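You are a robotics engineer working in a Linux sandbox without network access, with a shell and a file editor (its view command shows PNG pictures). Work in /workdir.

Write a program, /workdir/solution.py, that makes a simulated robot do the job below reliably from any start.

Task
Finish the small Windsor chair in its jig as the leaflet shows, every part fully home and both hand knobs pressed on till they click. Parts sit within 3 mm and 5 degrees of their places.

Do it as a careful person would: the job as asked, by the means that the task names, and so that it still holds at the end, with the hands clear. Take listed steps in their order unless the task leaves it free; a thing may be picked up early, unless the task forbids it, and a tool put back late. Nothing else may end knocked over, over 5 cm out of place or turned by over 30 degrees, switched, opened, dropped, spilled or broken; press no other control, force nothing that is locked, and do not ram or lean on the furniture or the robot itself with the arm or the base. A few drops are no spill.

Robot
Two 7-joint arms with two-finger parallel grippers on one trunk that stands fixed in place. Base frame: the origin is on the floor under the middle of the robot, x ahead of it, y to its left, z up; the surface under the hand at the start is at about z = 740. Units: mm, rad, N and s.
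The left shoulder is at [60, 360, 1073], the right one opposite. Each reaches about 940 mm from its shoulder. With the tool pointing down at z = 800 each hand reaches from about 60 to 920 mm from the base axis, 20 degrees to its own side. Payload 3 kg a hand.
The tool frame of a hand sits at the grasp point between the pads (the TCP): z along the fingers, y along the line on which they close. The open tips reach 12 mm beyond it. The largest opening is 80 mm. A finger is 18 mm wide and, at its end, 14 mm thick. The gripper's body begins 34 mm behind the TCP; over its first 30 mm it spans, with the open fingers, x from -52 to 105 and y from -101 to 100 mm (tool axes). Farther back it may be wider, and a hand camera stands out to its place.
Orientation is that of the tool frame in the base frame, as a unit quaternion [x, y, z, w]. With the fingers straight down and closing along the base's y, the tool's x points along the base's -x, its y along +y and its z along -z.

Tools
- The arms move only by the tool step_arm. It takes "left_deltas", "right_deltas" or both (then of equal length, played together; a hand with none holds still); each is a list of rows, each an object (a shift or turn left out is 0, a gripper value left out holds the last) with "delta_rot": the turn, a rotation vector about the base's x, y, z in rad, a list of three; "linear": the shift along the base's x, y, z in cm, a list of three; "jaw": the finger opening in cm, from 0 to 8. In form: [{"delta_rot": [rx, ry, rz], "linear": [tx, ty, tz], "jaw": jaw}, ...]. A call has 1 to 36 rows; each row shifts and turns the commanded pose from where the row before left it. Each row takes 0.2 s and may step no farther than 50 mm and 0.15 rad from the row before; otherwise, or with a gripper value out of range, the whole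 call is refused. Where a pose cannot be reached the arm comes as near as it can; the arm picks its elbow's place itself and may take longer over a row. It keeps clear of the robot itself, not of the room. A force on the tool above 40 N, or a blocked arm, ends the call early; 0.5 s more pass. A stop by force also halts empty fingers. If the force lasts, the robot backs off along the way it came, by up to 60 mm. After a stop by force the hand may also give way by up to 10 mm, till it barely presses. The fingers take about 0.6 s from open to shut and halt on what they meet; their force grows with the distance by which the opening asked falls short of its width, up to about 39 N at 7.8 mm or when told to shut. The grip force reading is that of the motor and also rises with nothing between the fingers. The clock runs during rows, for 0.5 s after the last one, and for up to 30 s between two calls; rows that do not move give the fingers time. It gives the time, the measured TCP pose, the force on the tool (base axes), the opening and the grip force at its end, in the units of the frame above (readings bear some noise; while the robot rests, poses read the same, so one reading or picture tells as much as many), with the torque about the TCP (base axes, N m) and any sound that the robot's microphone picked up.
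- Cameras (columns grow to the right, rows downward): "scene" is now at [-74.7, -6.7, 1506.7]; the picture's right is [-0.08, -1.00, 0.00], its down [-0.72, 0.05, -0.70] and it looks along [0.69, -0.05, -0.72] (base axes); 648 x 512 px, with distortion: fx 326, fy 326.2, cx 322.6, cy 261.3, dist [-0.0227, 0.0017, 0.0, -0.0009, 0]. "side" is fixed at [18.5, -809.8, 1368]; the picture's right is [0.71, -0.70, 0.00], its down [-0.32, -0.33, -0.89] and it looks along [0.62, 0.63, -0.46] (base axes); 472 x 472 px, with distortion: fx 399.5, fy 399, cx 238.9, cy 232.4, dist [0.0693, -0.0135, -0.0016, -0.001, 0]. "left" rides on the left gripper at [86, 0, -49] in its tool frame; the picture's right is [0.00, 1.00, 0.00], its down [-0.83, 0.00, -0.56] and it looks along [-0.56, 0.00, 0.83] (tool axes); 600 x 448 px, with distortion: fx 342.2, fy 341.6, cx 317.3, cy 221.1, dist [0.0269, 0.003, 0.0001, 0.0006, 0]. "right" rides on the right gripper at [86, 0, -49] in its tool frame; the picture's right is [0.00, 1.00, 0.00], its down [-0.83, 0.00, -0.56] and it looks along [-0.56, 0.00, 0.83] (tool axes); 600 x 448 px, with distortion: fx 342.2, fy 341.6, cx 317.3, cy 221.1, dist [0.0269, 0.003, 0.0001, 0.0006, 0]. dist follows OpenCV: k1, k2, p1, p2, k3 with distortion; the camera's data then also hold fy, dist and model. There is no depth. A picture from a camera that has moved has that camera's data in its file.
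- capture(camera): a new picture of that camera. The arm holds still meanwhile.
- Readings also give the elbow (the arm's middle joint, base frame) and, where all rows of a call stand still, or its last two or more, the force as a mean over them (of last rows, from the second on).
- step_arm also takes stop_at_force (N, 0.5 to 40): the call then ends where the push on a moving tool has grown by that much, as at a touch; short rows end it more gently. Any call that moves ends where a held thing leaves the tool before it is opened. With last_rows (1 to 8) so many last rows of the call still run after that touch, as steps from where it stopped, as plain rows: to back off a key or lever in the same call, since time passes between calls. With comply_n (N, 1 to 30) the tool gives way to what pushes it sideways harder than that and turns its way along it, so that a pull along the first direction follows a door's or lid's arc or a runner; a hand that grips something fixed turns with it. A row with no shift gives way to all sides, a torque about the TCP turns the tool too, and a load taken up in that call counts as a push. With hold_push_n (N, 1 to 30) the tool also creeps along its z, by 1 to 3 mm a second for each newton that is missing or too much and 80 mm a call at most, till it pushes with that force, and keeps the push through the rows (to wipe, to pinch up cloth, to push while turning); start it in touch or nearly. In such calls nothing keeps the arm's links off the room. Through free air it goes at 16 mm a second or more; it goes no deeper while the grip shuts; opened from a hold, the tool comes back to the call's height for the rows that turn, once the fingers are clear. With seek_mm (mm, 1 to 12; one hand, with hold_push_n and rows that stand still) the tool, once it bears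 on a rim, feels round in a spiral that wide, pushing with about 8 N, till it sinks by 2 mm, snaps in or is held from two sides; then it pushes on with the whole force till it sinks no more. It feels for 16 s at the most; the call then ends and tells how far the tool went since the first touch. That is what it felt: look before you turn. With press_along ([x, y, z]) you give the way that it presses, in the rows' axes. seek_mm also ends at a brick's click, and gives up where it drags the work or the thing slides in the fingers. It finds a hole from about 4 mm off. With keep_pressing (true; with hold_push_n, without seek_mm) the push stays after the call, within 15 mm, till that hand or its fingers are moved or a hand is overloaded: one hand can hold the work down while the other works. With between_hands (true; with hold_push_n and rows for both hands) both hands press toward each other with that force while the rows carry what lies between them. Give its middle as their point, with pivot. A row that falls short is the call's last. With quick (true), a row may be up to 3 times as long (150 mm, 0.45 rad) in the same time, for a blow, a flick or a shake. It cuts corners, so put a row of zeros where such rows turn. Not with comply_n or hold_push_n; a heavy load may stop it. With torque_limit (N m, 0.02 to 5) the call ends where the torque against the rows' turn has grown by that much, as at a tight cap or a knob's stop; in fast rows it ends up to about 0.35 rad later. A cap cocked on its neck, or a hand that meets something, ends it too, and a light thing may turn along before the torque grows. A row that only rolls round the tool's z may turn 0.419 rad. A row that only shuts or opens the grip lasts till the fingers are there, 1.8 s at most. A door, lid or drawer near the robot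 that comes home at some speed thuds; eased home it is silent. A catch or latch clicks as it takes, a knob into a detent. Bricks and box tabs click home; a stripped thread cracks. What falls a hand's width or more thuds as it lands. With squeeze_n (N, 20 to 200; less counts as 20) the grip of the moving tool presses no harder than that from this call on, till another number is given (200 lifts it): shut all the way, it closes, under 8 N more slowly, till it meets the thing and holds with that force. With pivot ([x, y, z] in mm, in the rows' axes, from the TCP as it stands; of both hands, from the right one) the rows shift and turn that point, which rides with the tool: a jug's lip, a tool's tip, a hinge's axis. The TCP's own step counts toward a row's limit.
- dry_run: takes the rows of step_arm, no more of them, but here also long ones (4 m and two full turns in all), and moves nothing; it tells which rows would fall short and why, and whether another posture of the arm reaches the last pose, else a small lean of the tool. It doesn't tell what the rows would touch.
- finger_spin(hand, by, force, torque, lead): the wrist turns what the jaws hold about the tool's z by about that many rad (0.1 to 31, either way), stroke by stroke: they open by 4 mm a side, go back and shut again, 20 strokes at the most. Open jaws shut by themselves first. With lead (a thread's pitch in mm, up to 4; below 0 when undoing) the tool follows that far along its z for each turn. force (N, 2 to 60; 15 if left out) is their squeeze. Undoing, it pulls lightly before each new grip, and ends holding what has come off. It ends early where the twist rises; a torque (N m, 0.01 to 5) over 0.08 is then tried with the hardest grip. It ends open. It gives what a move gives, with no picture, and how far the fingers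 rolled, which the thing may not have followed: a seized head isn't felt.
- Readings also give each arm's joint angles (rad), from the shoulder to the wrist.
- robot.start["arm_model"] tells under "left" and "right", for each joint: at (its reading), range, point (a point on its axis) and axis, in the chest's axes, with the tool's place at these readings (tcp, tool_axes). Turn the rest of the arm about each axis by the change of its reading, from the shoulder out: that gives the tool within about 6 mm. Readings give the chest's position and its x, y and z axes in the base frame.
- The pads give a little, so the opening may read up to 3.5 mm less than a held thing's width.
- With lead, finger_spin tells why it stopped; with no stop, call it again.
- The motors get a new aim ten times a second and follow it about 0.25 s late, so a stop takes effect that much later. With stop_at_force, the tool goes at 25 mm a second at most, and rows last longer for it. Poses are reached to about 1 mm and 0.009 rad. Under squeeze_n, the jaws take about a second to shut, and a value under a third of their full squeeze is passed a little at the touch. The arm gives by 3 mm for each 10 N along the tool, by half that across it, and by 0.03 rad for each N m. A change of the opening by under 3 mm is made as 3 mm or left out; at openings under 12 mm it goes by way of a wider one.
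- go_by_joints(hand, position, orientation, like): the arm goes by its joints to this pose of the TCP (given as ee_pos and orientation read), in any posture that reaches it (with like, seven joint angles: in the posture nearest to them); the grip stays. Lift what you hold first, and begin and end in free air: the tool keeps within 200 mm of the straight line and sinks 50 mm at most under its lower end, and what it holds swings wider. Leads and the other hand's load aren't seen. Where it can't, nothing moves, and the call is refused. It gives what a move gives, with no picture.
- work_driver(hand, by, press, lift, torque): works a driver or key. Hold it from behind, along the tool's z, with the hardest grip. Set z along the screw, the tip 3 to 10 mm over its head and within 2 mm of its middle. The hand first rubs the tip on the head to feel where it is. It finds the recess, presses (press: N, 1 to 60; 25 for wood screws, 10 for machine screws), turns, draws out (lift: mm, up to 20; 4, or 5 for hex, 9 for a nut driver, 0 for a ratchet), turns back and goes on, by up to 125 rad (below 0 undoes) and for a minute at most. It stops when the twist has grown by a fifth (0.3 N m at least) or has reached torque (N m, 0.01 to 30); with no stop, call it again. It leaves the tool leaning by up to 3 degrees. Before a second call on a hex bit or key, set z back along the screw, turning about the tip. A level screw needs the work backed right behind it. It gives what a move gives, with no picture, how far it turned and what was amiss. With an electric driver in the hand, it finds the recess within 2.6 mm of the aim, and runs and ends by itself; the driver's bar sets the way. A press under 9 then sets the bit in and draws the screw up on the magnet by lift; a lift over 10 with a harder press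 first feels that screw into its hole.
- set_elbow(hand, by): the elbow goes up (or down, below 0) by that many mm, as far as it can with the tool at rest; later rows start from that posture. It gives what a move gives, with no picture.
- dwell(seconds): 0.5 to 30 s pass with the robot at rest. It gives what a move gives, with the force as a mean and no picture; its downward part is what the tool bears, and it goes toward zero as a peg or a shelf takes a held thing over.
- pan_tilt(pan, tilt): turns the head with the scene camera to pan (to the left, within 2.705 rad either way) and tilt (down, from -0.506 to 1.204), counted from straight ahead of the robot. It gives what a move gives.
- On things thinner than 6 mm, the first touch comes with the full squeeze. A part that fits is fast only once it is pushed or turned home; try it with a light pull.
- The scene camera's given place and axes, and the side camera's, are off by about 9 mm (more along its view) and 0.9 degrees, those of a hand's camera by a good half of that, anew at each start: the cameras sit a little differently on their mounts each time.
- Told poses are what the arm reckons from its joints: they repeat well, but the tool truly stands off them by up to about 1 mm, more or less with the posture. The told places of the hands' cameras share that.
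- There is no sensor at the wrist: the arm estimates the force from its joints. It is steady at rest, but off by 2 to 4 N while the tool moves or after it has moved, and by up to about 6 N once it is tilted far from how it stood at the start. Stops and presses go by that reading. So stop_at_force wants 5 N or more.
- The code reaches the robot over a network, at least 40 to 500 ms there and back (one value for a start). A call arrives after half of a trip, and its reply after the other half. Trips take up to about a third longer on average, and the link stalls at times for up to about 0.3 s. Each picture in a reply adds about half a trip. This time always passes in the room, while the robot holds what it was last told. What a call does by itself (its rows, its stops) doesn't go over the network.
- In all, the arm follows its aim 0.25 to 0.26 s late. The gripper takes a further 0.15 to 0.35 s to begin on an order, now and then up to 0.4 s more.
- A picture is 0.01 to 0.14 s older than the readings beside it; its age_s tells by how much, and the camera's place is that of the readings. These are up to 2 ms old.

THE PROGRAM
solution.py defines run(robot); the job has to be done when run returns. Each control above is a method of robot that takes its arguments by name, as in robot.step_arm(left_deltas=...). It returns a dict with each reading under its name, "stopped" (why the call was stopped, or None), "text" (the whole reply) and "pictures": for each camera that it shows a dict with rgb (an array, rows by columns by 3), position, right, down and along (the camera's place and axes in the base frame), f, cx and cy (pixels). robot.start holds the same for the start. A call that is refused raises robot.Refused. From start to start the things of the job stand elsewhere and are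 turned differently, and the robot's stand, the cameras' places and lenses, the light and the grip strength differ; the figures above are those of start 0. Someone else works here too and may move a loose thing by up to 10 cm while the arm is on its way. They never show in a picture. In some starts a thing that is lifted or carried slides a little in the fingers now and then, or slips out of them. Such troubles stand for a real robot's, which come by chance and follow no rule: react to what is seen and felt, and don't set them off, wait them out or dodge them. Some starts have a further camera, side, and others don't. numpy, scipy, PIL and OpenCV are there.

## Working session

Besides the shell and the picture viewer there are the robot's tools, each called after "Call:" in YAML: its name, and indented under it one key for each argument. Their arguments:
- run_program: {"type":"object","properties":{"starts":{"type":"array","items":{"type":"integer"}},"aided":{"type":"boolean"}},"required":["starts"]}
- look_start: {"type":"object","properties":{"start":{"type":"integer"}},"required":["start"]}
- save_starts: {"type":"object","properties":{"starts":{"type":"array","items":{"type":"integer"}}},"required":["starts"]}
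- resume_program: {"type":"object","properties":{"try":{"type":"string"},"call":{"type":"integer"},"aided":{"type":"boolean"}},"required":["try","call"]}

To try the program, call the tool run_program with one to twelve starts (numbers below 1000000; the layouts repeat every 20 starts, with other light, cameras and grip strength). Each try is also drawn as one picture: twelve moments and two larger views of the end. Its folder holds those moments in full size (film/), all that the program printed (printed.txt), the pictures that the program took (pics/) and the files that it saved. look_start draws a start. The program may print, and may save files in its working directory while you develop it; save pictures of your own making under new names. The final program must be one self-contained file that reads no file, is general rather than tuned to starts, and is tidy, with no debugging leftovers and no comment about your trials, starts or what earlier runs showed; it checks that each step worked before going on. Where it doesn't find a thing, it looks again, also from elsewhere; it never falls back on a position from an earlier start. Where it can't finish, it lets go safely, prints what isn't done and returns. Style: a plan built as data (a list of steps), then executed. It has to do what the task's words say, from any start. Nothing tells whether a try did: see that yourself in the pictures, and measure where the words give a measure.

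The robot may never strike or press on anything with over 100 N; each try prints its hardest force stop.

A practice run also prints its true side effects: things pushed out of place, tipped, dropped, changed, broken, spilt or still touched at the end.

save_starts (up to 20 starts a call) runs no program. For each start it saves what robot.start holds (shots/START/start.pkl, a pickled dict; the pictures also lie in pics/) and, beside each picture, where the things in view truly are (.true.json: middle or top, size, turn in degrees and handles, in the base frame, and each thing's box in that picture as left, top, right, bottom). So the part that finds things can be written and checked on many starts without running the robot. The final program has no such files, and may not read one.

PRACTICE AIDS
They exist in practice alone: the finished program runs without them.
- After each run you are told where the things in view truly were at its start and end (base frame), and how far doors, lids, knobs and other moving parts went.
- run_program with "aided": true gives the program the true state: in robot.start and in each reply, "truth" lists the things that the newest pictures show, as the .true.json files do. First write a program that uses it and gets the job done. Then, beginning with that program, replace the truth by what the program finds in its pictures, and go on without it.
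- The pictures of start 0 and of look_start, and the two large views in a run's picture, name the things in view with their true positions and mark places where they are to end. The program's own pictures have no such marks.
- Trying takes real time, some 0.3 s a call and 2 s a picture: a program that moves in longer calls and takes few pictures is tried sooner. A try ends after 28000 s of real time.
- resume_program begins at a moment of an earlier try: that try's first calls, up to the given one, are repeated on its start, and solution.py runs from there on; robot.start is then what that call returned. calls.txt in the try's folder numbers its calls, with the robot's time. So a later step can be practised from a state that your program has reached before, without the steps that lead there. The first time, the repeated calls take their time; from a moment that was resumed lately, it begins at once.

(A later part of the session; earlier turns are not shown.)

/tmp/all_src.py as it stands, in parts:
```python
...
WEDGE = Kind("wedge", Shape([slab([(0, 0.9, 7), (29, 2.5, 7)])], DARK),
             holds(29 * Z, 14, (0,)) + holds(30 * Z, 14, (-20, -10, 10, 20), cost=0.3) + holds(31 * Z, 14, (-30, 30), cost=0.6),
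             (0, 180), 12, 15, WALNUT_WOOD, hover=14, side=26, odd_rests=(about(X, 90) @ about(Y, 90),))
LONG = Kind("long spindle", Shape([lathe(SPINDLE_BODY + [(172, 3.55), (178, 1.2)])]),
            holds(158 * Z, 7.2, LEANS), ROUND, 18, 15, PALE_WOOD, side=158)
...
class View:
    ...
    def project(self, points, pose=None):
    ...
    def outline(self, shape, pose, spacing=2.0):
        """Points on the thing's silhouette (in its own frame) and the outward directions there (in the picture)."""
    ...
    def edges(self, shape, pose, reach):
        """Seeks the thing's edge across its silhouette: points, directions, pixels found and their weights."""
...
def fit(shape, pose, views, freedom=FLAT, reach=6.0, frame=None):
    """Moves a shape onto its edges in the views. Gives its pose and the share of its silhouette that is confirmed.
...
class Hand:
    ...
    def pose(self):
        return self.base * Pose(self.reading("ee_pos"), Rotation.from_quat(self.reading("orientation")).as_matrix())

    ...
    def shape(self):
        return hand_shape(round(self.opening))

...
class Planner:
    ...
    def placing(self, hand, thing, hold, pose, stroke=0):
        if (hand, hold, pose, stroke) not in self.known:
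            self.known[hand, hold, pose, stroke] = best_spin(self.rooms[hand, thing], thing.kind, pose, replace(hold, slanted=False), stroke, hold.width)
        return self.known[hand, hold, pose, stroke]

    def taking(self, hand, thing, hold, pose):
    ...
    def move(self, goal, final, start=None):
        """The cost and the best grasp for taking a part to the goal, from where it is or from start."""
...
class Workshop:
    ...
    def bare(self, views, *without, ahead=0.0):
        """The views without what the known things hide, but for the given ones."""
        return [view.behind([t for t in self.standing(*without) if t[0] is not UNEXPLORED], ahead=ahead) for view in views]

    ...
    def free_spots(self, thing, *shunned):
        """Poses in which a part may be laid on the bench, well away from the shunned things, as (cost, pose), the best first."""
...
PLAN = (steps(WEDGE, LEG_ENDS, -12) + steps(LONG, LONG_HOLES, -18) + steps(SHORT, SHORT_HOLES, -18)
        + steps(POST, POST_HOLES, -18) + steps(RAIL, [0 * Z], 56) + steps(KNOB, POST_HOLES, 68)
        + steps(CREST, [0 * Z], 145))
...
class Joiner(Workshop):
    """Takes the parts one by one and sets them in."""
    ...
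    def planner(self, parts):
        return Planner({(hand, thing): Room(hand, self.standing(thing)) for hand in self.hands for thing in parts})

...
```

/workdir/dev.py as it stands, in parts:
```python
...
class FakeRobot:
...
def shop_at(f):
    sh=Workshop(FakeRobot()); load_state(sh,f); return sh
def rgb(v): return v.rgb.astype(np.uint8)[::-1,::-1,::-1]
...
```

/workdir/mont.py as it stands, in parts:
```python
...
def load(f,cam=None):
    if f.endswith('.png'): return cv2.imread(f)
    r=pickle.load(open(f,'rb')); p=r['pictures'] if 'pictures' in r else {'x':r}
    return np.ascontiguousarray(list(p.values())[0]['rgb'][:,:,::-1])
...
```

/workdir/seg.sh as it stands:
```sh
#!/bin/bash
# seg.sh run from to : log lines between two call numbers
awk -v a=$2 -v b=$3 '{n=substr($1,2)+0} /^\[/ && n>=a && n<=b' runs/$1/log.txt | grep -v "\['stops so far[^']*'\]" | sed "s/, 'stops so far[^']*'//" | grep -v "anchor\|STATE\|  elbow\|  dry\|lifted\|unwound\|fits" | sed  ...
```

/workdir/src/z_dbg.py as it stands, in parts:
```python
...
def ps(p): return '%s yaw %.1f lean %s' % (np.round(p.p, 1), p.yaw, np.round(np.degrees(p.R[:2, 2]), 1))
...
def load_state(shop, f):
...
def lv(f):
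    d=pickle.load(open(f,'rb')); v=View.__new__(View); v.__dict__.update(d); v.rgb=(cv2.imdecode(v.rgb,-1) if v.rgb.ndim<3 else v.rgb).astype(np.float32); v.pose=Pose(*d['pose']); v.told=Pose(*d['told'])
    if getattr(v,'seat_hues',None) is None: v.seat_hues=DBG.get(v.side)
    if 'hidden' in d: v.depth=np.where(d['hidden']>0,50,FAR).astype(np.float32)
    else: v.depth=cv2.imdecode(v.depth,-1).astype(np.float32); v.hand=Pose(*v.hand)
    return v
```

```bash
cd /workdir; ./seg.sh 033_start282 186 300 190 | head -50; echo; sed -n 208,221p runs/033_start282/log.txt | cut -c1-200; ./seg.sh 033_start282 482 630 190 | head -60
```

```text
[188 243s] DROPPED wedge [-123.14 198.33 58.45]
[189 244s] RETRY wedge 4 of 4 the wedge slipped out of the fingers
[199 256s] in slot? 0.43 [-139. 224.2 -130. ] yaw 168.6 lean [-0. -0.] [ 0. -60. 5.] ['p196', 'p199']
[208 267s] TRUTH [([-138.1, 227.8, -109.7], -103.0, 17), ([-41.3, -51.9, 3.2], -90.0, 0), ([42.4, 36.3, 3.2], -90.0, 3)]
[208 267s] FALLEN? 0.65 [-141.1 222.5 -99.99] [-144.1 208.3 -100.1] yaw 168.2 lean [11.7 56.1] ['p202', 'p205', 'p208']
[217 284s] FALLEN close 0.58 [-140.7 222.9 -102.71] [-143.3 208.6 -102.6] yaw 169.7 lean [10.2 56.4] ['p211', 'p214', 'p217']
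[226 305s] inspect wedge 0.60 [-142.8 209.2 -103.4] yaw 169.3 lean [10.7 56.3] [ 0.45 0.62 -0.82] ['p220', 'p223', 'p226']
[226 305s] == wedge 4 of 4 left cost 10.55 tilt 84 [-0. 6.91 14.5 ] az -161 0 RELAY [-151.5 -59.3 -128. ] yaw -30.0 lean [-28.6 -49.6]
[234 348s] before grip 0.18 [ 0.28 -0.8 0. ] p234
[234 348s] RETRY wedge 4 of 4 the wedge isn't where it was
[247 370s] TRUTH [([-138.1, 227.8, -109.7], -103.0, 17), ([-41.3, -51.9, 3.2], -90.0, 0), ([42.4, 36.3, 3.2], -90.0, 3)]
[247 370s] FALLEN? 0.59 [-142.12 223.04 -100.44] [-145.6 209. -100.3] yaw 166.2 lean [13.7 55.6] ['p240', 'p244', 'p247']
[256 387s] FALLEN close 0.52 [-136.26 232.74 -119. ] [-132.5 246.8 -119. ] yaw -14.9 lean [-14.8 -55.4] ['p250', 'p253', 'p256']
[286 433s] TRUTH [([-138.1, 227.8, -109.7], -103.0, 17), ([-41.3, -51.9, 3.2], -90.0, 0), ([42.4, 36.3, 3.2], -90.0, 3)]
[286 433s] FALLEN? 0.55 [-140.27 223.34 -106.22] [-142.8 209.1 -106.5] yaw 170.1 lean [ 9.9 56.4] ['p240', 'p244', 'p247', 'p261', 'p264', 'p267', 'p270', 'p275', 'p278', 'p281', 'p284']
[295 463s] FALLEN close 0.56 [-139.72 223.71 -106. ] [-142.2 209.4 -106. ] yaw 170.3 lean [ 9.6 56.5] ['p289', 'p292', 'p295']
[295 463s] FALLEN? 0.38 [ 123.57 103.6 -128. ] [ 124.5 118.1 -128. ] yaw -3.7 lean [ -3.7 -57.2] ['p240', 'p244', 'p247', 'p261', 'p264', 'p267', 'p270', 'p275', 'p278', 'p281', 'p284']

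[481 883s cpu434] TROUBLE 1)
    ~~~~~~~^^^^^^
  File "solution.py", line 2109, in do
    if self.attempt(step):
       ~~~~~~~~~~~~^^^^^^
  File "solution.py", line 2084, in attempt
    grasp = self.grasp = self.choose(step)
                         ~~~~~~~~~~~^^^^^^
  File "solution.py", line 1782, in choose
    grasp = self.plan(step)
  File "solution.py", line 1772, in plan
    raise Hopeless(f"neither hand can take the {step.kind.name} to its place")
<run_path>.Hopeless: neither hand can take the wedge to its place

[484 919s] == long spindle 1 of 5 left cost 0.52 tilt 10 [ 0. 0. 158.] az -21 -40 
[492 927s] before grip 1.00 [ 1.94 0.04 -1.57] p492
[496 936s] gripped left [ 55.36 365.97 28.95] F [-1.4 0.6 1.2] open 6.20
[499 941s] ! left step_arm [ 11.48 166.3 218.62] F [-0.5 0.4 0.9] open 0.00 ['heard: thud', 'stopped in row 13 (left hand): the held thing left the tool; the commanded pose is now the measur
[499 941s] RETRY long spindle 1 of 5 the long spindle slipped out of the fingers
[507 951s] in slot? 0.06 [ 53.6 360. -129. ] yaw 6.2 lean [ 0. -0.] [55. 90. 6.] ['p504', 'p507']
[516 961s] TRUTH [([-18.9, 149.2, -42.8], -89.0, 40), ([64.6, 321.4, -39.8], -78.0, 0), ([73.7, 277.4, -39.8], -78.0, 0), ([82.8, 233.5, -39.8], -78.0, 0), ([-159.3, -54.2, -129.8], 180.0, 9
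[516 961s] FALLEN? 0.58 [-160.14 27.68 -125.38] [-159. -61.3 -124.1] yaw -131.1 lean [-0.7 57.3] ['p510', 'p513', 'p516']
[525 981s] FALLEN close 0.71 [-160.77 -54.72 -129.85] [-160.5 34.3 -128.2] yaw 89.8 lean [ -0.2 -57.3] ['p519', 'p522', 'p525']
[525 981s] FALLEN? 0.58 [-160.23 -34.05 -126.25] [-158.7 54.6 -118.8] yaw 84.9 lean [ -1. -57.1] ['p510', 'p513', 'p516']
[538 1007s] FALLEN close 0.59 [-160.1 -50.4 -129.85] [-159.7 38.6 -128.2] yaw 89.7 lean [ -0.3 -57.3] ['p532', 'p535', 'p538']
[538 1007s] FALLEN? 0.37 [-159.91 180.34 -114.59] [-175.8 93. -107.6] yaw -103.9 lean [10.2 56.2] ['p510', 'p513', 'p516']
[549 1030s] FALLEN close 0.46 [-157.17 74.41 -120.85] [-147.1 162.8 -119.2] yaw 83.5 lean [ -6.5 -56.9] ['p543', 'p546', 'p549']
[560 1057s] inspect long spindle 0.95 [-159.2 35.4 -131.7] yaw 12.2 lean [ -0.4 -57.3] [ 1.36 1.18 -3.54] ['p554', 'p557', 'p560']
[562 1061s] == long spindle 1 of 5 left cost 4.65 tilt 56 [-11.24 0. 157.8 ] az -90 0 
[569 1072s] before grip 0.00 [0. 0. 0.] p569
[569 1072s] RETRY long spindle 1 of 5 the long spindle isn't where it was
[580 1088s] TRUTH [([-18.9, 149.2, -42.8], -89.0, 40), ([64.6, 321.4, -39.8], -78.0, 0), ([73.7, 277.4, -39.8], -78.0, 0), ([82.8, 233.5, -39.8], -78.0, 0), ([-159.3, -54.2, -129.8], 180.0, 
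[580 1088s] FALLEN? 0.73 [-160.18 -55.29 -129.74] [-160.4 33.7 -127. ] yaw 89.9 lean [ 0.1 -57.3] ['p574', 'p577', 'p580']
[589 1107s] FALLEN close 0.59 [-159.54 -53.29 -130.98] [-158.5 35.7 -130. ] yaw 13.3 lean [ -0.7 -57.3] ['p583', 'p586', 'p589']
[598 1127s] inspect long spindle 0.59 [-159.8 35.2 -128.2] yaw 89.8 lean [ -0.2 -57.3] [-1.27 -0.54 1.85] ['p592', 'p595', 'p598']
[600 1132s] == long spindle 1 of 5 left cost 4.58 tilt 56 [-11.24 0. 157.8 ] az -90 0 
[607 1143s] before grip 0.00 [0. 0. 0.] p607
[607 1143s] RETRY long spindle 1 of 5 the long spindle isn't where it was
[618 1158s] TRUTH [([-18.9, 149.2, -42.8], -89.0, 40), ([64.6, 321.4, -39.8], -78.0, 0), ([73.7, 277.4, -39.8], -78.0, 0), ([82.8, 233.5, -39.8], -78.0, 0), ([-159.3, -54.2, -129.8], 180.0, 
[618 1158s] FALLEN? 0.75 [-160.07 -55.1 -129.67] [-160.1 33.9 -127.2] yaw 116.0 lean [ 0. -57.3] ['p612', 'p615', 'p618']
[627 1176s] FALLEN close 0.60 [-160.27 -53.46 -129.85] [-160. 35.5 -128.2] yaw 89.8 lean [ -0.2 -57.3] ['p621', 'p624', 'p627']
[627 1176s] FALLEN? 0.45 [-162.09 -13.77 -123.14] [-163.7 -102.5 -116.6] yaw -91.5 lean [ 1. 57.1] ['p612', 'p615', 'p618']
```

```bash
cd /workdir; cat crop.py | head -40; cat > t.py <<'E'
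from dev import *
d='runs/033_start282/'
sh=shop_at(d+'state569.pkl')
v=lv(d+'p569.pkl')
t=[t for t in sh.things if t.kind is LONG and t.fallen][0]
print(ps(t.pose), v.pose.p, v.hand.p)
im=v.rgb.astype(np.uint8)[:,:,::-1].copy()
for q in v.project(t.points): cv2.circle(im,tuple(np.round(q).astype(int).tolist()),1,(0,255,0),-1)
b=sh.bare([v],t)[0]
dep=np.clip(b.depth,0,400)/400*255
print(len(b.outline(t.shape,t.pose)[0]),len(v.outline(t.shape,t.pose)[0]))
cv2.imwrite('v/a.png',np.hstack([im,cv2.cvtColor(dep.astype(np.uint8),cv2.COLOR_GRAY2BGR)]))
E
python t.py
```

```text
from dev import *
def crop(d,t,at,r=70,s=2.4):
    v=lv(f'runs/{d}/{t}.pkl'); u=v.project(np.array(at,float)); im=cv2.getRectSubPix(v.rgb,(2*r,2*r),tuple(map(float,u)))
    im=cv2.resize(im.clip(0,255).astype(np.uint8)[::-1,::-1,::-1],None,fx=s,fy=s,interpolation=cv2.INTER_CUBIC); cv2.putText(im,d[-3:]+t,(2,14),0,.5,(0,255,255)); return im
[-160.2   34.8 -128.2] yaw 90.0 lean [ -0.  -57.3] [-164.94  -76.2     0.02] [-161.   -122.76  -80.7 ]
402 402
```

View /workdir/v/a.png

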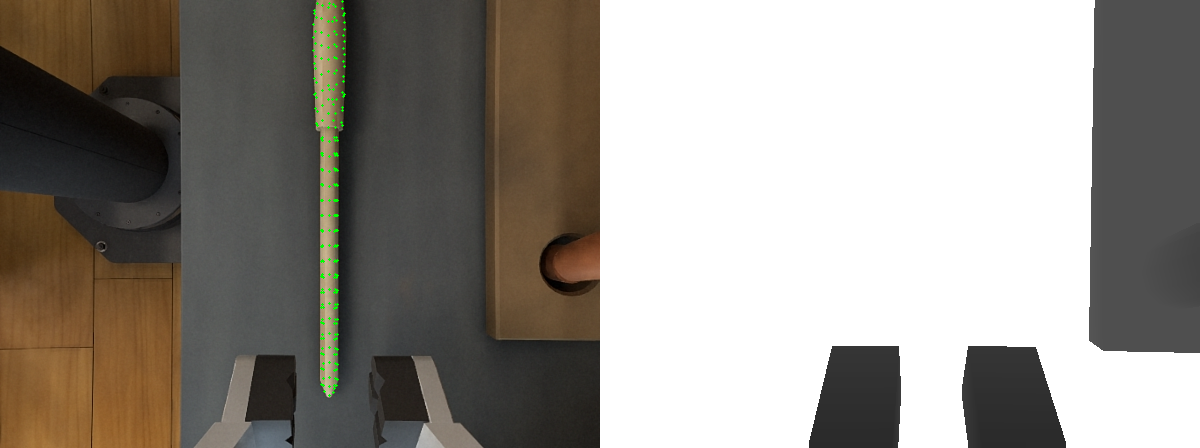

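```bash
cd /workdir; cat > t.py <<'E'
from dev import *
d='runs/033_start282/'
sh=shop_at(d+'state569.pkl')
v=lv(d+'p569.pkl')
t=[t for t in sh.things if t.kind is LONG and t.fallen][0]
for shp in LONG.guises+[LONG.shape.plain]:
    b=sh.bare([v],t)
    p,s=fit(shp,t.pose,b,(3,3,1,.003,.003,.01),8); print(shp.tint,s,ps(p), [b[0].edges(shp,t.pose,r)[3].sum() for r in (8,4,2)])
E
python t.py; grep -n "^\[5[56][0-9] " runs/033_start282/log.txt | cut -c1-260
```

```text
(1.3, 0, -1) 0.991274893283844 [-159.9   35.  -129.9] yaw 90.1 lean [ -0.1 -57.3] [np.float64(402.0), np.float64(399.51212468764754), np.float64(395.1907392489764)]
(1, 1, 1) 0.987500011920929 [-159.9   35.  -130. ] yaw 90.1 lean [ -0.1 -57.3] [np.float64(402.0), np.float64(402.0), np.float64(397.37978575192835)]
None 0.9917402863502502 [-159.9   35.  -129.9] yaw 90.1 lean [ -0.1 -57.3] [np.float32(402.0), np.float32(402.0), np.float32(399.35938)]
275:[551 1047s cpu480]   ! left step_arm [-113.51  500.12  275.1 ] F [-1.2  0.9 -0.4] open 80.00 ['stops so far: 1, the hardest at 49 N']
276:[553 1050s cpu480]   ! right step_arm [-187.96  -55.54   33.56] F [ 0.4 -1.9  0.7] open 80.00 ['stops so far: 1, the hardest at 49 N']
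277:[556 1054s cpu480]   ! right step_arm [-168.64  -81.03   33.66] F [-0.5  0.8  0.3] open 80.00 ['stops so far: 1, the hardest at 49 N']
278:[559 1057s cpu480]   ! right step_arm [-137.56  -37.02   33.05] F [ 1.2 -0.9 -0.2] open 80.00 ['stops so far: 1, the hardest at 49 N']
279:[560 1057s cpu481]   fits [(0.95, (-131.7), 90), (0.69, (-131.1), 90), (0.71, (-128.2), 91), (0.72, (-128.2), 91), (0.56, (-128.2), 91), (0.52, (-128.2), 91)]
280:[560 1057s cpu481] inspect long spindle 0.95 [-159.2   35.4 -131.7] yaw 12.2 lean [ -0.4 -57.3] [ 1.36  1.18 -3.54] ['p554', 'p557', 'p560']
281:[562 1061s cpu481]   ! right step_arm [-112.19 -400.15  275.33] F [ 0.4 -0.3 -1.2] open 80.00 ['stops so far: 1, the hardest at 49 N']
282:[562 1061s cpu481] == long spindle 1 of 5 left cost 4.65 tilt 56 [-11.24   0.   157.8 ] az -90 0 
283:[564 1067s cpu482]   ! left step_arm [-159.19 -121.07    9.  ] F [-1.3  1.1 -0.3] open 19.80 ['stops so far: 1, the hardest at 49 N']
284:[565 1068s cpu482]   ! left step_arm [-161.1  -122.46  -81.2 ] F [-2.1   0.49 -2.6 ] open 19.80 ['stops so far: 1, the hardest at 49 N']
285:[567 1072s cpu482]   ! right step_arm [  83.13 -226.18  192.28] F [0.7 0.7 1.7] open 80.00 ['stops so far: 1, the hardest at 49 N']
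286:[569 1072s cpu482] before grip 0.00 [0. 0. 0.] p569
287:[569 1072s cpu482] RETRY long spindle 1 of 5 the long spindle isn't where it was
288:[569 1072s cpu482] STATE retry
```

```bash
cd /workdir; cat src/a_geom.py | sed -n 1,135p
```

```text
"""Finishes the small Windsor chair in its jig, in the order that the leaflet shows."""
import copy
import heapq
from contextlib import suppress
from dataclasses import dataclass, replace
from functools import cache, cached_property, partial
from itertools import islice, product

import cv2
import numpy as np
from scipy import fft, ndimage
from scipy.optimize import least_squares
from scipy.spatial import Delaunay, cKDTree
from scipy.spatial.transform import Rotation

X, Y, Z = np.eye(3)


# ---------------------------------------------------------------- poses

def unit(v):
    v = np.asarray(v, float)
    return v / np.maximum(np.linalg.norm(v, axis=-1, keepdims=True), 1e-12)


def turn(rotvec):
    return Rotation.from_rotvec(rotvec).as_matrix()


def about(axis, degrees):
    return turn(np.asarray(axis, float) * np.radians(degrees))


def either_way(*amounts):
    return [0] + [sign * amount for amount in amounts for sign in (1, -1)]


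def wrap(degrees):
    return (degrees + 180) % 360 - 180


def bearing(v):
    return float(np.degrees(np.arctan2(v[1], v[0])))


def angle_between(a, b):
    return float(np.degrees(np.arccos(np.clip(unit(a) @ unit(b), -1, 1))))


def swing(a, b):
    """The smallest turn that takes direction a to direction b."""
    axis = np.cross(a, b)
    return about(unit(axis) if np.linalg.norm(axis) > 1e-9 else X, angle_between(a, b))


class Pose:
    """A place p (mm) and axes R; pose(points) maps points out of that frame."""

    def __init__(self, p=(0, 0, 0), R=np.eye(3)):
        self.p, self.R = np.array(p, float), np.array(R, float)

    def __call__(self, points):
        return np.asarray(points, float) @ self.R.T + self.p

    def __mul__(self, other):
        return Pose(self(other.p), self.R @ other.R)

    def inverse(self):
        return Pose(-self.p @ self.R, self.R.T)

    def local(self, points):
        return (np.asarray(points, float) - self.p) @ self.R

    def shifted(self, by):
        return Pose(self.p + by, self.R)

    def nudged(self, d):
        return Pose(self.p + d[:3], turn(d[3:]) @ self.R)

    def to(self, other):
        """Shift and rotation vector that lead to the other pose."""
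        return np.r_[other.p - self.p, Rotation.from_matrix(other.R @ self.R.T).as_rotvec()]

    def near(self, other, mm):
        """Whether the other pose is within so many mm, a turn counting as at 200 mm from its axis."""
        return np.linalg.norm(self.to(other) * (1, 1, 1, 200, 200, 200)) < mm

    @property
    def yaw(self):
        return bearing(self.R[:, 0])

    @property
    def lean(self):
        return angle_between(self.R[:, 2], Z)

    @property
    def lies(self):
        return 45 < self.lean < 135


def level(x, y, z, yaw=0.0):
    return Pose((x, y, z), about(Z, yaw))


def unrolled(pose):
    """The pose of a part that lies on its side, without any roll about its length."""
    across = unit(np.cross(Z, pose.R[:, 2]))
    return Pose(pose.p, np.c_[np.cross(across, pose.R[:, 2]), across, pose.R[:, 2]])


def hand_axes(azimuth, tilt=0.0):
    """Fingers down, then tipped toward the azimuth by tilt; the camera trails behind."""
    return about(Z, azimuth) @ about(Y, -tilt) @ np.diag([-1.0, 1.0, -1.0])


# ---------------------------------------------------------------- shapes

class Solid:
    """A closed surface of stacked rings: bottom to top, each counter-clockwise."""

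    def __init__(self, rings):
        v = self.rings = np.asarray(rings, float)
        beside = np.roll(v, -1, 1)
        self.quads = np.stack([v[:-1], beside[:-1], beside[1:], v[1:]], 2)
        self.normals = unit(np.cross(beside[1:] - v[:-1], v[1:] - beside[:-1]))
        self.middles = self.quads.mean(2)

    def contour(self, eye):
        """Ends of the edges between faces turned to and from the eye, with the face in front on their left."""
        front = ((eye - self.middles) * self.normals).sum(-1) > 0
        beside = np.roll(front, -1, 1)
        above = np.vstack([front[1:], front[-1:]])
        q = self.quads
        pairs = [q[front & ~beside][:, [1, 2]], q[~front & beside][:, [2, 1]],
                 q[front & ~above][:, [2, 3]], q[~front & above][:, [3, 2]]]
```

```bash
cd /workdir; cat > t.py <<'E'
from dev import *
d='runs/033_start282/'
for f in sorted(glob.glob(d+'state*.pkl'))[5:14]:
    s=pickle.load(open(f,'rb'))
    print(f[-12:],s['tag'],[(n,np.round(p[0],1).tolist(),fl) for (n,p,h,home),fl in zip(s['things'],s['flags']) if fl[1]])
E
python t.py; ls runs/033_start282/*.pkl | wc -l; ls -la runs/033_start282/p569.pkl runs/033_start282/state569.pkl runs/033_start282/p560.pkl
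```

```text
tate1310.pkl 99 [('WEDGE', [128.9, 26.8, -133.3], (False, True, False)), ('LONG', [-160.2, 34.8, -128.2], (False, True, False)), ('LONG', [-159.8, 35.3, -131.2], (True, True, False))]
tate1341.pkl 6 [('WEDGE', [128.9, 26.8, -133.3], (False, True, False)), ('LONG', [-160.2, 34.8, -128.2], (False, True, False))]
tate1368.pkl 7 [('WEDGE', [128.9, 26.8, -133.3], (False, True, False)), ('LONG', [-160.2, 34.8, -128.2], (False, True, False))]
tate1392.pkl 8 [('WEDGE', [128.9, 26.8, -133.3], (False, True, False)), ('LONG', [-160.2, 34.8, -128.2], (False, True, False))]
tate1405.pkl retry [('WEDGE', [128.9, 26.8, -133.3], (False, True, False)), ('LONG', [-160.2, 34.8, -128.2], (False, True, False)), ('SHORT', [6.3, 332.1, -88.7], (True, True, False))]
state143.pkl 2 []
tate1446.pkl 10 [('WEDGE', [128.9, 26.8, -133.3], (False, True, False)), ('LONG', [-160.2, 34.8, -128.2], (False, True, False))]
tate1477.pkl 11 [('WEDGE', [128.9, 26.8, -133.3], (False, True, False)), ('LONG', [-160.2, 34.8, -128.2], (False, True, False))]
tate1504.pkl 12 [('WEDGE', [128.9, 26.8, -133.3], (False, True, False)), ('LONG', [-160.2, 34.8, -128.2], (False, True, False))]
593
-rw-r--r-- 1 agent agent 346795 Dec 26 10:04 runs/033_start282/p560.pkl
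-rw-r--r-- 1 agent agent 359935 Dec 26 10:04 runs/033_start282/p569.pkl
-rw-r--r-- 1 agent agent  10216 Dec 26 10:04 runs/033_start282/state569.pkl
```

```bash
cd /workdir; ./seg.sh 033_start286 112 420 170 | grep -v "FALLEN\|gripped" | head -80
```

```text
[112 157s] DROPPED wedge [-15.33 44.03 58.76]
[113 158s] RETRY wedge 1 of 4 the wedge slipped out of the fingers
[123 172s] in slot? 0.09 [-150.3 231.4 -127.6] yaw 172.1 lean [-2.1 -1.8] [ 0. 60. 5.] ['p120', 'p123']
[132 183s] TRUTH [([-128.8, 351.6, -116.2], -100.0, 0), ([-134.8, 311.7, -116.2], -100.0, 0), ([-141.9, 272.7, -116.2], -100.0, 0)]
[151 220s] inspect wedge 0.93 [-59.2 94.8 0.9] yaw -17.9 lean [ 54.4 -17.6] [-0.11 0.08 0. ] ['p145', 'p148', 'p151']
[151 220s] == wedge 1 of 4 left cost 22.40 tilt 87 [-10.56 0. 15.1 ] az -18 -30 RELAY [-175.4 108.9 -134.1] yaw -30.0 lean [ 49.5 -28.6]
[158 258s] before grip 1.00 [ 0.15 -0.22 0.18] p158
[162 264s] before grip 0.95 [-0.25 0.02 -0.37] p162
[168 276s] put down -0.07 [-0.4 2.3 5.8]
[181 293s] inspect wedge 0.82 [-175.5 108.3 -134.1] yaw -29.5 lean [ 49.8 -28.2] [-0.05 -0.63 0. ] ['p175', 'p178', 'p181']
[181 293s] == wedge 1 of 4 left cost 20.62 tilt 87 [-10.56 0. 15.1 ] az -30 -30 RELAY [-175.4 108.9 -134.1] yaw -30.0 lean [ 49.5 -28.6]
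[188 331s] before grip 0.85 [ 0.97 -0.43 -0.83] p188
[193 338s] before grip 0.78 [ 0.88 -0.98 -1.14] p193
[198 348s] put down -0.30 [-0.2 2.9 2.8]
[211 363s] inspect wedge 0.81 [-175.9 109.1 -134.1] yaw -30.0 lean [ 49.5 -28.6] [-0.42 0.19 0. ] ['p205', 'p208', 'p211']
[211 363s] == wedge 1 of 4 left cost 20.62 tilt 87 [-10.56 0. 15.1 ] az -30 -30 RELAY [-175.4 108.9 -134.1] yaw -30.0 lean [ 49.5 -28.6]
[218 402s] before grip 0.86 [ 0.75 -0.45 -0.73] p218
[223 409s] before grip 0.81 [ 1.2 -1.07 -1.25] p223
[231 422s] put down -0.20 [-1.4 3.4 5.2]
[244 438s] inspect wedge 0.85 [-175.8 108.3 -134.1] yaw -29.5 lean [ 49.8 -28.2] [-0.33 -0.6 -0. ] ['p238', 'p241', 'p244']
[244 438s] == wedge 1 of 4 left cost 20.62 tilt 87 [-10.56 0. 15.1 ] az -30 -30 RELAY [-175.4 108.9 -134.1] yaw -30.0 lean [ 49.5 -28.6]
[251 476s] before grip 0.86 [ 0.4 -0.47 -0.65] p251
[255 482s] before grip 0.74 [ 1.43 -0.66 -1.11] p255
[260 492s] put down -0.40 [1.3 2.7 4.5]
[273 507s] inspect wedge 0.82 [-174.5 108.5 -134.1] yaw -30.2 lean [ 49.4 -28.8] [ 0.9 -0.39 -0. ] ['p267', 'p270', 'p273']
[273 507s] == wedge 1 of 4 left cost 20.62 tilt 87 [-10.56 0. 15.1 ] az -30 -30 RELAY [-175.4 108.9 -134.1] yaw -30.0 lean [ 49.5 -28.6]
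[280 545s] before grip 0.88 [ 0.89 -0.4 -0.64] p280
[285 553s] before grip 0.78 [ 1.26 -1.26 -1.25] p285
[292 565s] put down -0.30 [0.3 1.5 0.7]
[305 580s] inspect wedge 0.80 [-176.1 108.3 -134.1] yaw -29.3 lean [ 49.9 -28. ] [-0.7 -0.68 -0. ] ['p299', 'p302', 'p305']
[305 580s] == wedge 1 of 4 left cost 20.62 tilt 87 [-10.56 0. 15.1 ] az -29 -30 RELAY [-175.4 108.9 -134.1] yaw -30.0 lean [ 49.5 -28.6]
[312 619s] before grip 0.82 [ 0.69 -0.44 -0.99] p312
[318 627s] before grip 0.77 [ 1.21 -0.88 -1.08] p318
[326 640s] ! left step_arm [-163.39 101.77 -122.64] F [1.5 1.2 0.9] open 12.90 ['stops so far: 1, the hardest at 40 N', 'stopped in row 14 (left hand): the force on the t
[326 640s] put down -0.30 [1.5 1.2 0.9]
[339 655s] inspect wedge 0.81 [-176.1 108.6 -134.1] yaw -29.9 lean [ 49.6 -28.5] [-0.72 -0.29 0. ] ['p333', 'p336', 'p339']
[339 655s] == wedge 1 of 4 left cost 20.62 tilt 87 [-10.56 0. 15.1 ] az -30 -30 RELAY [-175.4 108.9 -134.1] yaw -30.0 lean [ 49.5 -28.6]
[348 696s] before grip 0.76 [ 0.37 -0.26 -0.77] p348
[353 703s] before grip 0.73 [ 1.08 -0.69 -0.97] p353
[361 716s] put down -0.30 [1.9 1.8 2.9]
[374 731s] inspect wedge 0.78 [-175.9 108.2 -134.1] yaw -29.7 lean [ 49.7 -28.3] [-0.47 -0.74 -0. ] ['p368', 'p371', 'p374']
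[374 731s] == wedge 1 of 4 left cost 20.62 tilt 87 [-10.56 0. 15.1 ] az -30 -30 RELAY [-175.4 108.9 -134.1] yaw -30.0 lean [ 49.5 -28.6]
[382 771s] before grip 0.78 [ 0.56 -0.36 -0.93] p382
[386 777s] before grip 0.91 [ 0.97 -0.8 -1.35] p386
[391 787s] put down 0.10 [0.5 2.4 3.8]
[404 802s] inspect wedge 0.81 [-175.8 108.8 -134.1] yaw -29.7 lean [ 49.7 -28.3] [-0.42 -0.14 -0. ] ['p398', 'p401', 'p404']
[404 802s] == wedge 1 of 4 left cost 20.62 tilt 87 [-10.56 0. 15.1 ] az -30 -30 RELAY [-175.4 108.9 -134.1] yaw -30.0 lean [ 49.5 -28.6]
[411 841s] before grip 0.81 [ 0.64 -0.56 -0.72] p411
[418 850s] before grip 0.78 [ 1.18 -0.71 -1.14] p418
```

```bash
cd /workdir; ls runs/033_start286/state*.pkl | head -8; cat > t.py <<'E'
from dev import *
d='runs/033_start286/'
def J(f):
    sh=Joiner(FakeRobot()); sh.want_earlier=False; load_state(sh,f); return sh
sh=J(d+'state492.pkl')
t=[t for t in sh.things if t.kind is WEDGE and t.fallen][0]; t.lost=False
print(ps(t.pose))
pl=sh.planner([t])
H=[h for h in WEDGE.holds if h.cost>=3]
for h in H: print('hold',h.tool.p,np.round(h.tool.R[:,2],2),h.cost,h.width)
for st_ in PLAN[:4]:
    print(st_.name,[(hd.side[0],round(pl.placing(hd,t,h,st_.home,12)[0],1)) for hd in sh.hands for h in H])
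print('take here',[(hd.side[0],round(pl.taking(hd,t,h,t.pose)[0],1)) for hd in sh.hands for h in H])
t0=time.time(); spots=sh.free_spots(t); print(len(spots))
on=[(pl.move(PLAN[0].home,True,s)[0],c,s) for c,s in spots]
on=[o for o in on if o[0]<np.inf]; print(len(on),time.time()-t0)
for o in sorted(on,key=lambda o:o[0]+o[1])[:12]: print(round(o[0],1),round(o[1],1),ps(o[2]), round(pl.move(o[2],False)[0],1))
E
python t.py
```

```text
runs/033_start286/state087.pkl
runs/033_start286/state1009.pkl
runs/033_start286/state1029.pkl
runs/033_start286/state1124.pkl
runs/033_start286/state113.pkl
runs/033_start286/state1131.pkl
runs/033_start286/state1173.pkl
runs/033_start286/state1197.pkl
[-179.5  111.9 -134.1] yaw -29.8 lean [ 49.6 -28.4]
hold [-12.76   0.    26.72] [ 0.67  0.   -0.75] 3 14.0
hold [-12.9    0.    26.73] [ 0.79  0.   -0.62] 3.5 14.0
hold [ 0.    8.15 26.  ] [-0.   -0.71 -0.71] 3 5.00000000000001
hold [ 0.    8.29 26.  ] [ 0.   -0.82 -0.57] 3.5 5.00000000000001
wedge 1 of 4 [('l', inf), ('l', inf), ('l', inf), ('l', inf), ('r', inf), ('r', inf), ('r', np.float64(2.7)), ('r', np.float64(2.1))]
wedge 2 of 4 [('l', inf), ('l', inf), ('l', np.float64(2.5)), ('l', inf), ('r', inf), ('r', inf), ('r', inf), ('r', inf)]
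wedge 3 of 4 [('l', np.float64(1.9)), ('l', np.float64(1.5)), ('l', inf), ('l', inf), ('r', np.float64(4.6)), ('r', np.float64(3.3)), ('r', np.float64(2.7)), ('r', np.float64(2.2))]
wedge 4 of 4 [('l', np.float64(1.8)), ('l', np.float64(1.6)), ('l', np.float64(2.5)), ('l', np.float64(2.5)), ('r', np.float64(2.4)), ('r', np.float64(2.3)), ('r', inf), ('r', inf)]
take here [('l', inf), ('l', inf), ('l', inf), ('l', inf), ('r', inf), ('r', inf), ('r', inf), ('r', inf)]
5278
264 24.547216653823853
7.0 0.0 [-150.7   84.8 -128. ] yaw -150.0 lean [-28.6  49.6] inf
7.0 0.1 [-150.7   59.8 -128. ] yaw -150.0 lean [-28.6  49.6] inf
7.1 0.1 [-150.7  109.8 -128. ] yaw -150.0 lean [-28.6  49.6] inf
7.2 0.1 [-150.7   34.8 -128. ] yaw -150.0 lean [-28.6  49.6] inf
7.4 0.1 [-144.3   66.5 -128. ] yaw -120.0 lean [-49.6  28.6] inf
7.6 0.1 [-144.3   91.5 -128. ] yaw -120.0 lean [-49.6  28.6] inf
7.5 0.1 [-144.3  116.5 -128. ] yaw -120.0 lean [-49.6  28.6] inf
7.5 0.2 [-144.3   41.5 -128. ] yaw -120.0 lean [-49.6  28.6] inf
7.6 0.3 [-150.7  134.8 -128. ] yaw -150.0 lean [-28.6  49.6] inf
7.6 0.3 [-144.3   16.5 -128. ] yaw -120.0 lean [-49.6  28.6] inf
7.4 0.6 [-175.7 -165.2 -128. ] yaw -150.0 lean [-28.6  49.6] inf
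7.7 0.4 [-144.3   -8.5 -128. ] yaw -120.0 lean [-49.6  28.6] inf
```

```bash
cd /workdir; grep -n "DROPPED\|RETRY\|TROUBLE\|STATE [0-9]" runs/033_start281/log.txt | sed 's/ cpu[0-9]*//' | cut -c1-110 | awk '{k=$0; sub(/^[^]]*\]/,"",k); if(k==p){c++}else{if(c)print "   x" c; c=0; print}; p=k}' | head -14;  ./seg.sh 033_start281 100 620 170 | grep -v "FALLEN\|before grip\|put down" | head -60
```

```text
16:[85 102s] STATE 0
33:[115 160s] STATE 1
39:[128 181s] DROPPED wedge [-33.91 190.53  59.14]
40:[129 182s] RETRY wedge 2 of 4 the wedge slipped out of the fingers
77:[248 443s] RETRY wedge 2 of 4 the wedge isn't where it was
   x1
151:[465 884s] STATE 2
155:[474 902s] RETRY wedge 3 of 4 the wedge isn't where it was
   x13
256:[716 1288s] TROUBLE Traceback (most recent call last):
264:[716 1288s] STATE 99
270:[737 1320s] RETRY wedge 4 of 4 the wedge wasn't gripped
   x1
283:[783 1387s] RETRY wedge 4 of 4 the wedge isn't where it was
[101 136s] gripped left [ -91.65 380.18 -100.53] F [-1.4 -2.5 1.2] open 13.30
[107 145s] in hand 1.00 [ 42.7 -36. 14.2] yaw 0.2 lean [-1.5 0.4] moved [-0. -0.09 0.09 0.01 -1.15 -0.23] [1.0, 0.93, 0.93]
[110 154s] lowered -0.16 [-4.7 0.9 5.2]
[111 156s] pushed 15 {} -0.26 [-7.4 3.2 13.5] 13.30
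[115 160s] set 0.96 [ 42.3 -36.3 -12.3] yaw -0.0 lean [ 0. -0.1] off [ 0.31 -0.26 -0.32] [0.92, 1.0, 1.0]
[115 160s] == wedge 2 of 4 left cost 1.60 tilt 20 [ 0. 0. 30.] az -28 0 
[125 175s] gripped left [-110.67 344.69 -100.43] F [ 0.3 -1.8 3.2] open 13.30
[128 181s] ! left step_arm [-33.91 190.53 59.14] F [-1.4 -0.1 -0.7] open 0.00 ['heard: thud']
[128 181s] DROPPED wedge [-33.91 190.53 59.14]
[129 182s] RETRY wedge 2 of 4 the wedge slipped out of the fingers
[137 193s] in slot? 0.08 [-111.6 347. -130. ] yaw 143.8 lean [0. 0.] [ 0. -20. 5.] ['p134', 'p137']
[146 204s] TRUTH [([42.4, -36.1, 3.4], -91.0, 1), ([-141.5, 294.0, -116.5], 99.0, 87), ([-129.5, 310.0, -115.5], -119.0, 0)]
[164 239s] inspect wedge 0.98 [-156.4 292.3 -117.1] yaw 8.9 lean [56.5 8.9] [-0.12 0.06 0. ] ['p158', 'p161', 'p164']
[166 268s] == wedge 2 of 4 right cost 11.46 tilt 87 [-10.56 0. 15.1 ] az 39 90 RELAY [-143.9 159.6 -134.1] yaw 60.0 lean [28.6 49.5]
[179 290s] gripped right [-141.61 294.17 -105.32] F [ 0.1 -0.7 0.5] open 12.90
[201 328s] inspect wedge 0.94 [-136. 155.4 -135.5] yaw 65.9 lean [ 0. 57.1] [ 7.94 -4.2 -1.38] ['p195', 'p198', 'p201']
[203 355s] == wedge 2 of 4 right cost 11.38 tilt 75 [-12.17 0. 15.19] az 105 75 RELAY [-143.9 159.6 -134.1] yaw 60.0 lean [28.6 49.5]
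[213 372s] ! right step_arm [-136.91 170.08 -119.43] F [-0.5 0.7 0.6] open 31.80 ["stopped in row 7 (right hand): FORCE"]
[215 374s] gripped right [-137.21 169.57 -119.23] F [-0.5 0.8 0.4] open 12.90
[235 406s] inspect wedge 0.85 [-140.2 160.2 -134.1] yaw 74.0 lean [15.8 55. ] [3.78 0.65 0. ] ['p229', 'p232', 'p235']
[235 406s] == wedge 2 of 4 left cost 10.44 tilt 95 [-12.17 0. 15.19] az -61 -75 RELAY [-143.9 159.6 -134.1] yaw 60.0 lean [28.6 49.5]
[248 443s] RETRY wedge 2 of 4 the wedge isn't where it was
[259 460s] TRUTH [([-135.6, 174.0, -132.5], 164.0, 87), ([-138.5, 313.0, -115.5], -94.0, 7), ([-143.5, 274.0, -115.5], -94.0, 7)]
[279 501s] inspect wedge 0.85 [-140.3 160.3 -134.1] yaw 74.0 lean [15.8 55. ] [-0.27 -0.33 -0. ] ['p272', 'p275', 'p279']
[279 501s] == wedge 2 of 4 left cost 10.44 tilt 95 [-12.17 0. 15.19] az -61 -75 RELAY [-143.9 159.6 -134.1] yaw 60.0 lean [28.6 49.5]
[295 546s] gripped left [-136.46 174.81 -119.94] F [0.5 0.5 1.8] open 12.90
[313 574s] inspect wedge 0.64 [-130.3 148.4 -134.1] yaw 104.6 lean [-14.4 55.4] [ 13.68 -11.17 0. ] ['p307', 'p310', 'p313']
[313 574s] == wedge 2 of 4 left cost 11.08 tilt 87 [-10.56 0. 15.1 ] az -75 -30 RELAY [ -94.6 166.1 -134.1] yaw 150.0 lean [-49.5 28.6]
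[324 608s] gripped left [-133.37 162.3 -122.34] F [ 0.1 -0.6 -1.6] open 12.90
[344 637s] inspect wedge 0.90 [ -96.3 166.5 -134.1] yaw 150.1 lean [-49.6 28.5] [-1.71 0.47 0. ] ['p338', 'p341', 'p344']
[348 659s] == wedge 2 of 4 right cost 9.61 tilt 52 [-12.9 0. 26.73] az 150 180 
[357 673s] RETRY wedge 2 of 4 the wedge isn't where it was
[369 694s] TRUTH [([-151.5, 224.0, -132.5], -120.0, 87), ([-138.5, 313.0, -115.5], -94.0, 7), ([-143.5, 274.0, -115.5], -94.0, 7)]
[387 728s] inspect wedge 0.77 [-139.2 217.9 -134.1] yaw 150.5 lean [-49.8 28.2] [ 25.37 -14.28 -0.18] ['p381', 'p384', 'p387']
[389 746s] == wedge 2 of 4 right cost 11.70 tilt 87 [-10.56 0. 15.1 ] az 75 -15 RELAY [-143.9 159.6 -134.1] yaw 60.0 lean [28.6 49.5]
[404 770s] gripped right [-151.9 225.25 -122.02] F [-0.3 0.3 -0.3] open 30.30
[426 806s] inspect wedge 0.90 [-142.6 159.2 -134.1] yaw 59.9 lean [28.7 49.5] [ 1.31 -0.38 0. ] ['p420', 'p423', 'p426']
[430 827s] == wedge 2 of 4 right cost 9.11 tilt 52 [-12.9 0. 26.73] az 60 180 
[445 849s] gripped right [-130.33 181.79 -119.53] F [-1.2 -0.2 3.2] open 12.90
[455 867s] in hand 0.98 [42.5 35.9 13.6] yaw -179.9 lean [-0.1 0.1] moved [ 0.43 -0.04 -0.61 0.16 -0.18 -0.04] [0.99, 0.96]
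[460 879s] lowered -0.12 [-0.6 0.1 7.5]
[461 881s] pushed 15 {} -0.20 [-2.5 -1.51 14.8 ] 12.90
[465 884s] set 1.00 [ 41.7 36. -12. ] yaw -180.0 lean [-0. 0.] off [-0.3 -0. 0.03] [1.0, 1.0]
[468 894s] == wedge 3 of 4 left cost 1.72 tilt 20 [ 0. 0. 30.] az -28 0 
[474 902s] RETRY wedge 3 of 4 the wedge isn't where it was
[482 916s] seek [(0.89, [-138, 334, -135], -4), (0.69, [-139, 321, -135], -4), (0.67, [-138, 345, -135], -4)]
[493 934s] inspect wedge 0.34 [-137. 354. -130.] yaw -14.8 lean [-0. 0.] [-0.07 0.08 -0. ] ['p489', 'p493']
[493 934s] inspect wedge 0.44 [-131.6 398. -130. ] yaw -17.6 lean [-0. 0.] [2.38 4.2 0. ] ['p489', 'p493']
[493 934s] RETRY wedge 3 of 4 the wedge isn't where it was
[503 949s] seek [(0.85, [-138, 334, -135], -4), (0.66, [-139, 323, -135], -4), (0.63, [-138, 345, -135], -4)]
[512 964s] inspect wedge 0.50 [-135.3 353.8 -130. ] yaw -2.9 lean [-0. -0.] [1.7 0.02 0. ] ['p508', 'p512']
[512 964s] inspect wedge 0.52 [-133.4 397.3 -130. ] yaw -12.2 lean [-0. -0.] [0.77 3.63 0. ] ['p508', 'p512']
[512 964s] RETRY wedge 3 of 4 the wedge isn't where it was
[522 979s] seek [(0.84, [-139, 334, -135], -4), (0.64, [-140, 318, -135], -4), (0.63, [-136, 367, -135], -4)]
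[532 995s] inspect wedge 0.41 [-136.8 354.2 -130. ] yaw -13.1 lean [-0. 0.] [0.28 0.69 0. ] ['p527', 'p532']
[532 995s] inspect wedge 0.46 [-131.6 398. -130. ] yaw -16.5 lean [-0. 0.] [2.58 4.55 0. ] ['p527', 'p532']
[532 995s] RETRY wedge 3 of 4 the wedge isn't where it was
[542 1010s] seek [(0.83, [-139, 334, -135], -4), (0.64, [-140, 317, -135], -4), (0.61, [-138, 345, -135], -4)]
[551 1025s] inspect wedge 0.35 [-136.9 354.1 -130. ] yaw -13.5 lean [-0. -0.] [ 0.25 0.54 -0. ] ['p547', 'p551']
[551 1025s] inspect wedge 0.53 [-131.6 397.9 -130. ] yaw -14.3 lean [-0. -0.] [2.57 4.49 0. ] ['p547', 'p551']
```

```bash
cd /workdir; for s in 279 280 281 282 283 284 285 286; do echo "== $s"; grep -n "force on the tool\|blocked" runs/033_start$s/log.txt | grep -v "FORCE" | sed 's/ cpu[0-9]*//; s/  */ /g' | cut -c1-230 | head -5; done; ./seg.sh 033_start282 395 481 170 | grep -v "FALLEN\|TRUTH" | head -40
```

```text
== 279
266:[616 1062s] ! left step_arm [ 11.2 191.97 -98.44] F [ 0.7 -0.4 -0.2] open 13.80 ['stops so far: 1, the hardest at 40 N', 'stopped in row 1 (left hand): the force on the tool passed its limit at 40 N (the readings are from afte
== 280
== 281
== 282
139:[367 688s] ! left step_arm [ 136.28 117.73 -119.1 ] F [ 9.3 0.33 -5.2 ] open 17.00 ['stops so far: 1, the hardest at 49 N', 'stopped in row 4 (left hand): the force on the tool passed its limit at 49 N (the readings are from a
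== 283
== 284
453:[797 1366s] ! right step_arm [ 128.65 137.92 -117.45] F [-2.09 7.1 2. ] open 10.50 ['stops so far: 1, the hardest at 49 N', 'stopped in row 1 (right hand): the force on the tool passed its limit at 49 N (the readings are from 
592:[973 1654s] ! right step_arm [-114.76 -325.72 -119.9 ] F [-2.5 -0.6 3.1] open 15.70 ['stops so far: 2, the hardest at 49 N', 'stopped in row 1 (right hand): the force on the tool passed its limit at 40 N (the readings are from
== 285
== 286
92:[326 640s] ! left step_arm [-163.39 101.77 -122.64] F [1.5 1.2 0.9] open 12.90 ['stops so far: 1, the hardest at 40 N', 'stopped in row 14 (left hand): the force on the tool passed its limit at 40 N (the readings are from after
[481 883s] inspect wedge 0.78 [ 128.9 26.8 -133.3] yaw -3.0 lean [ -3. -57.2] [-0.25 7.11 -5.26] ['p475', 'p478', 'p481']
[481 883s] in the way []
[481 883s] TROUBLE 1)
```

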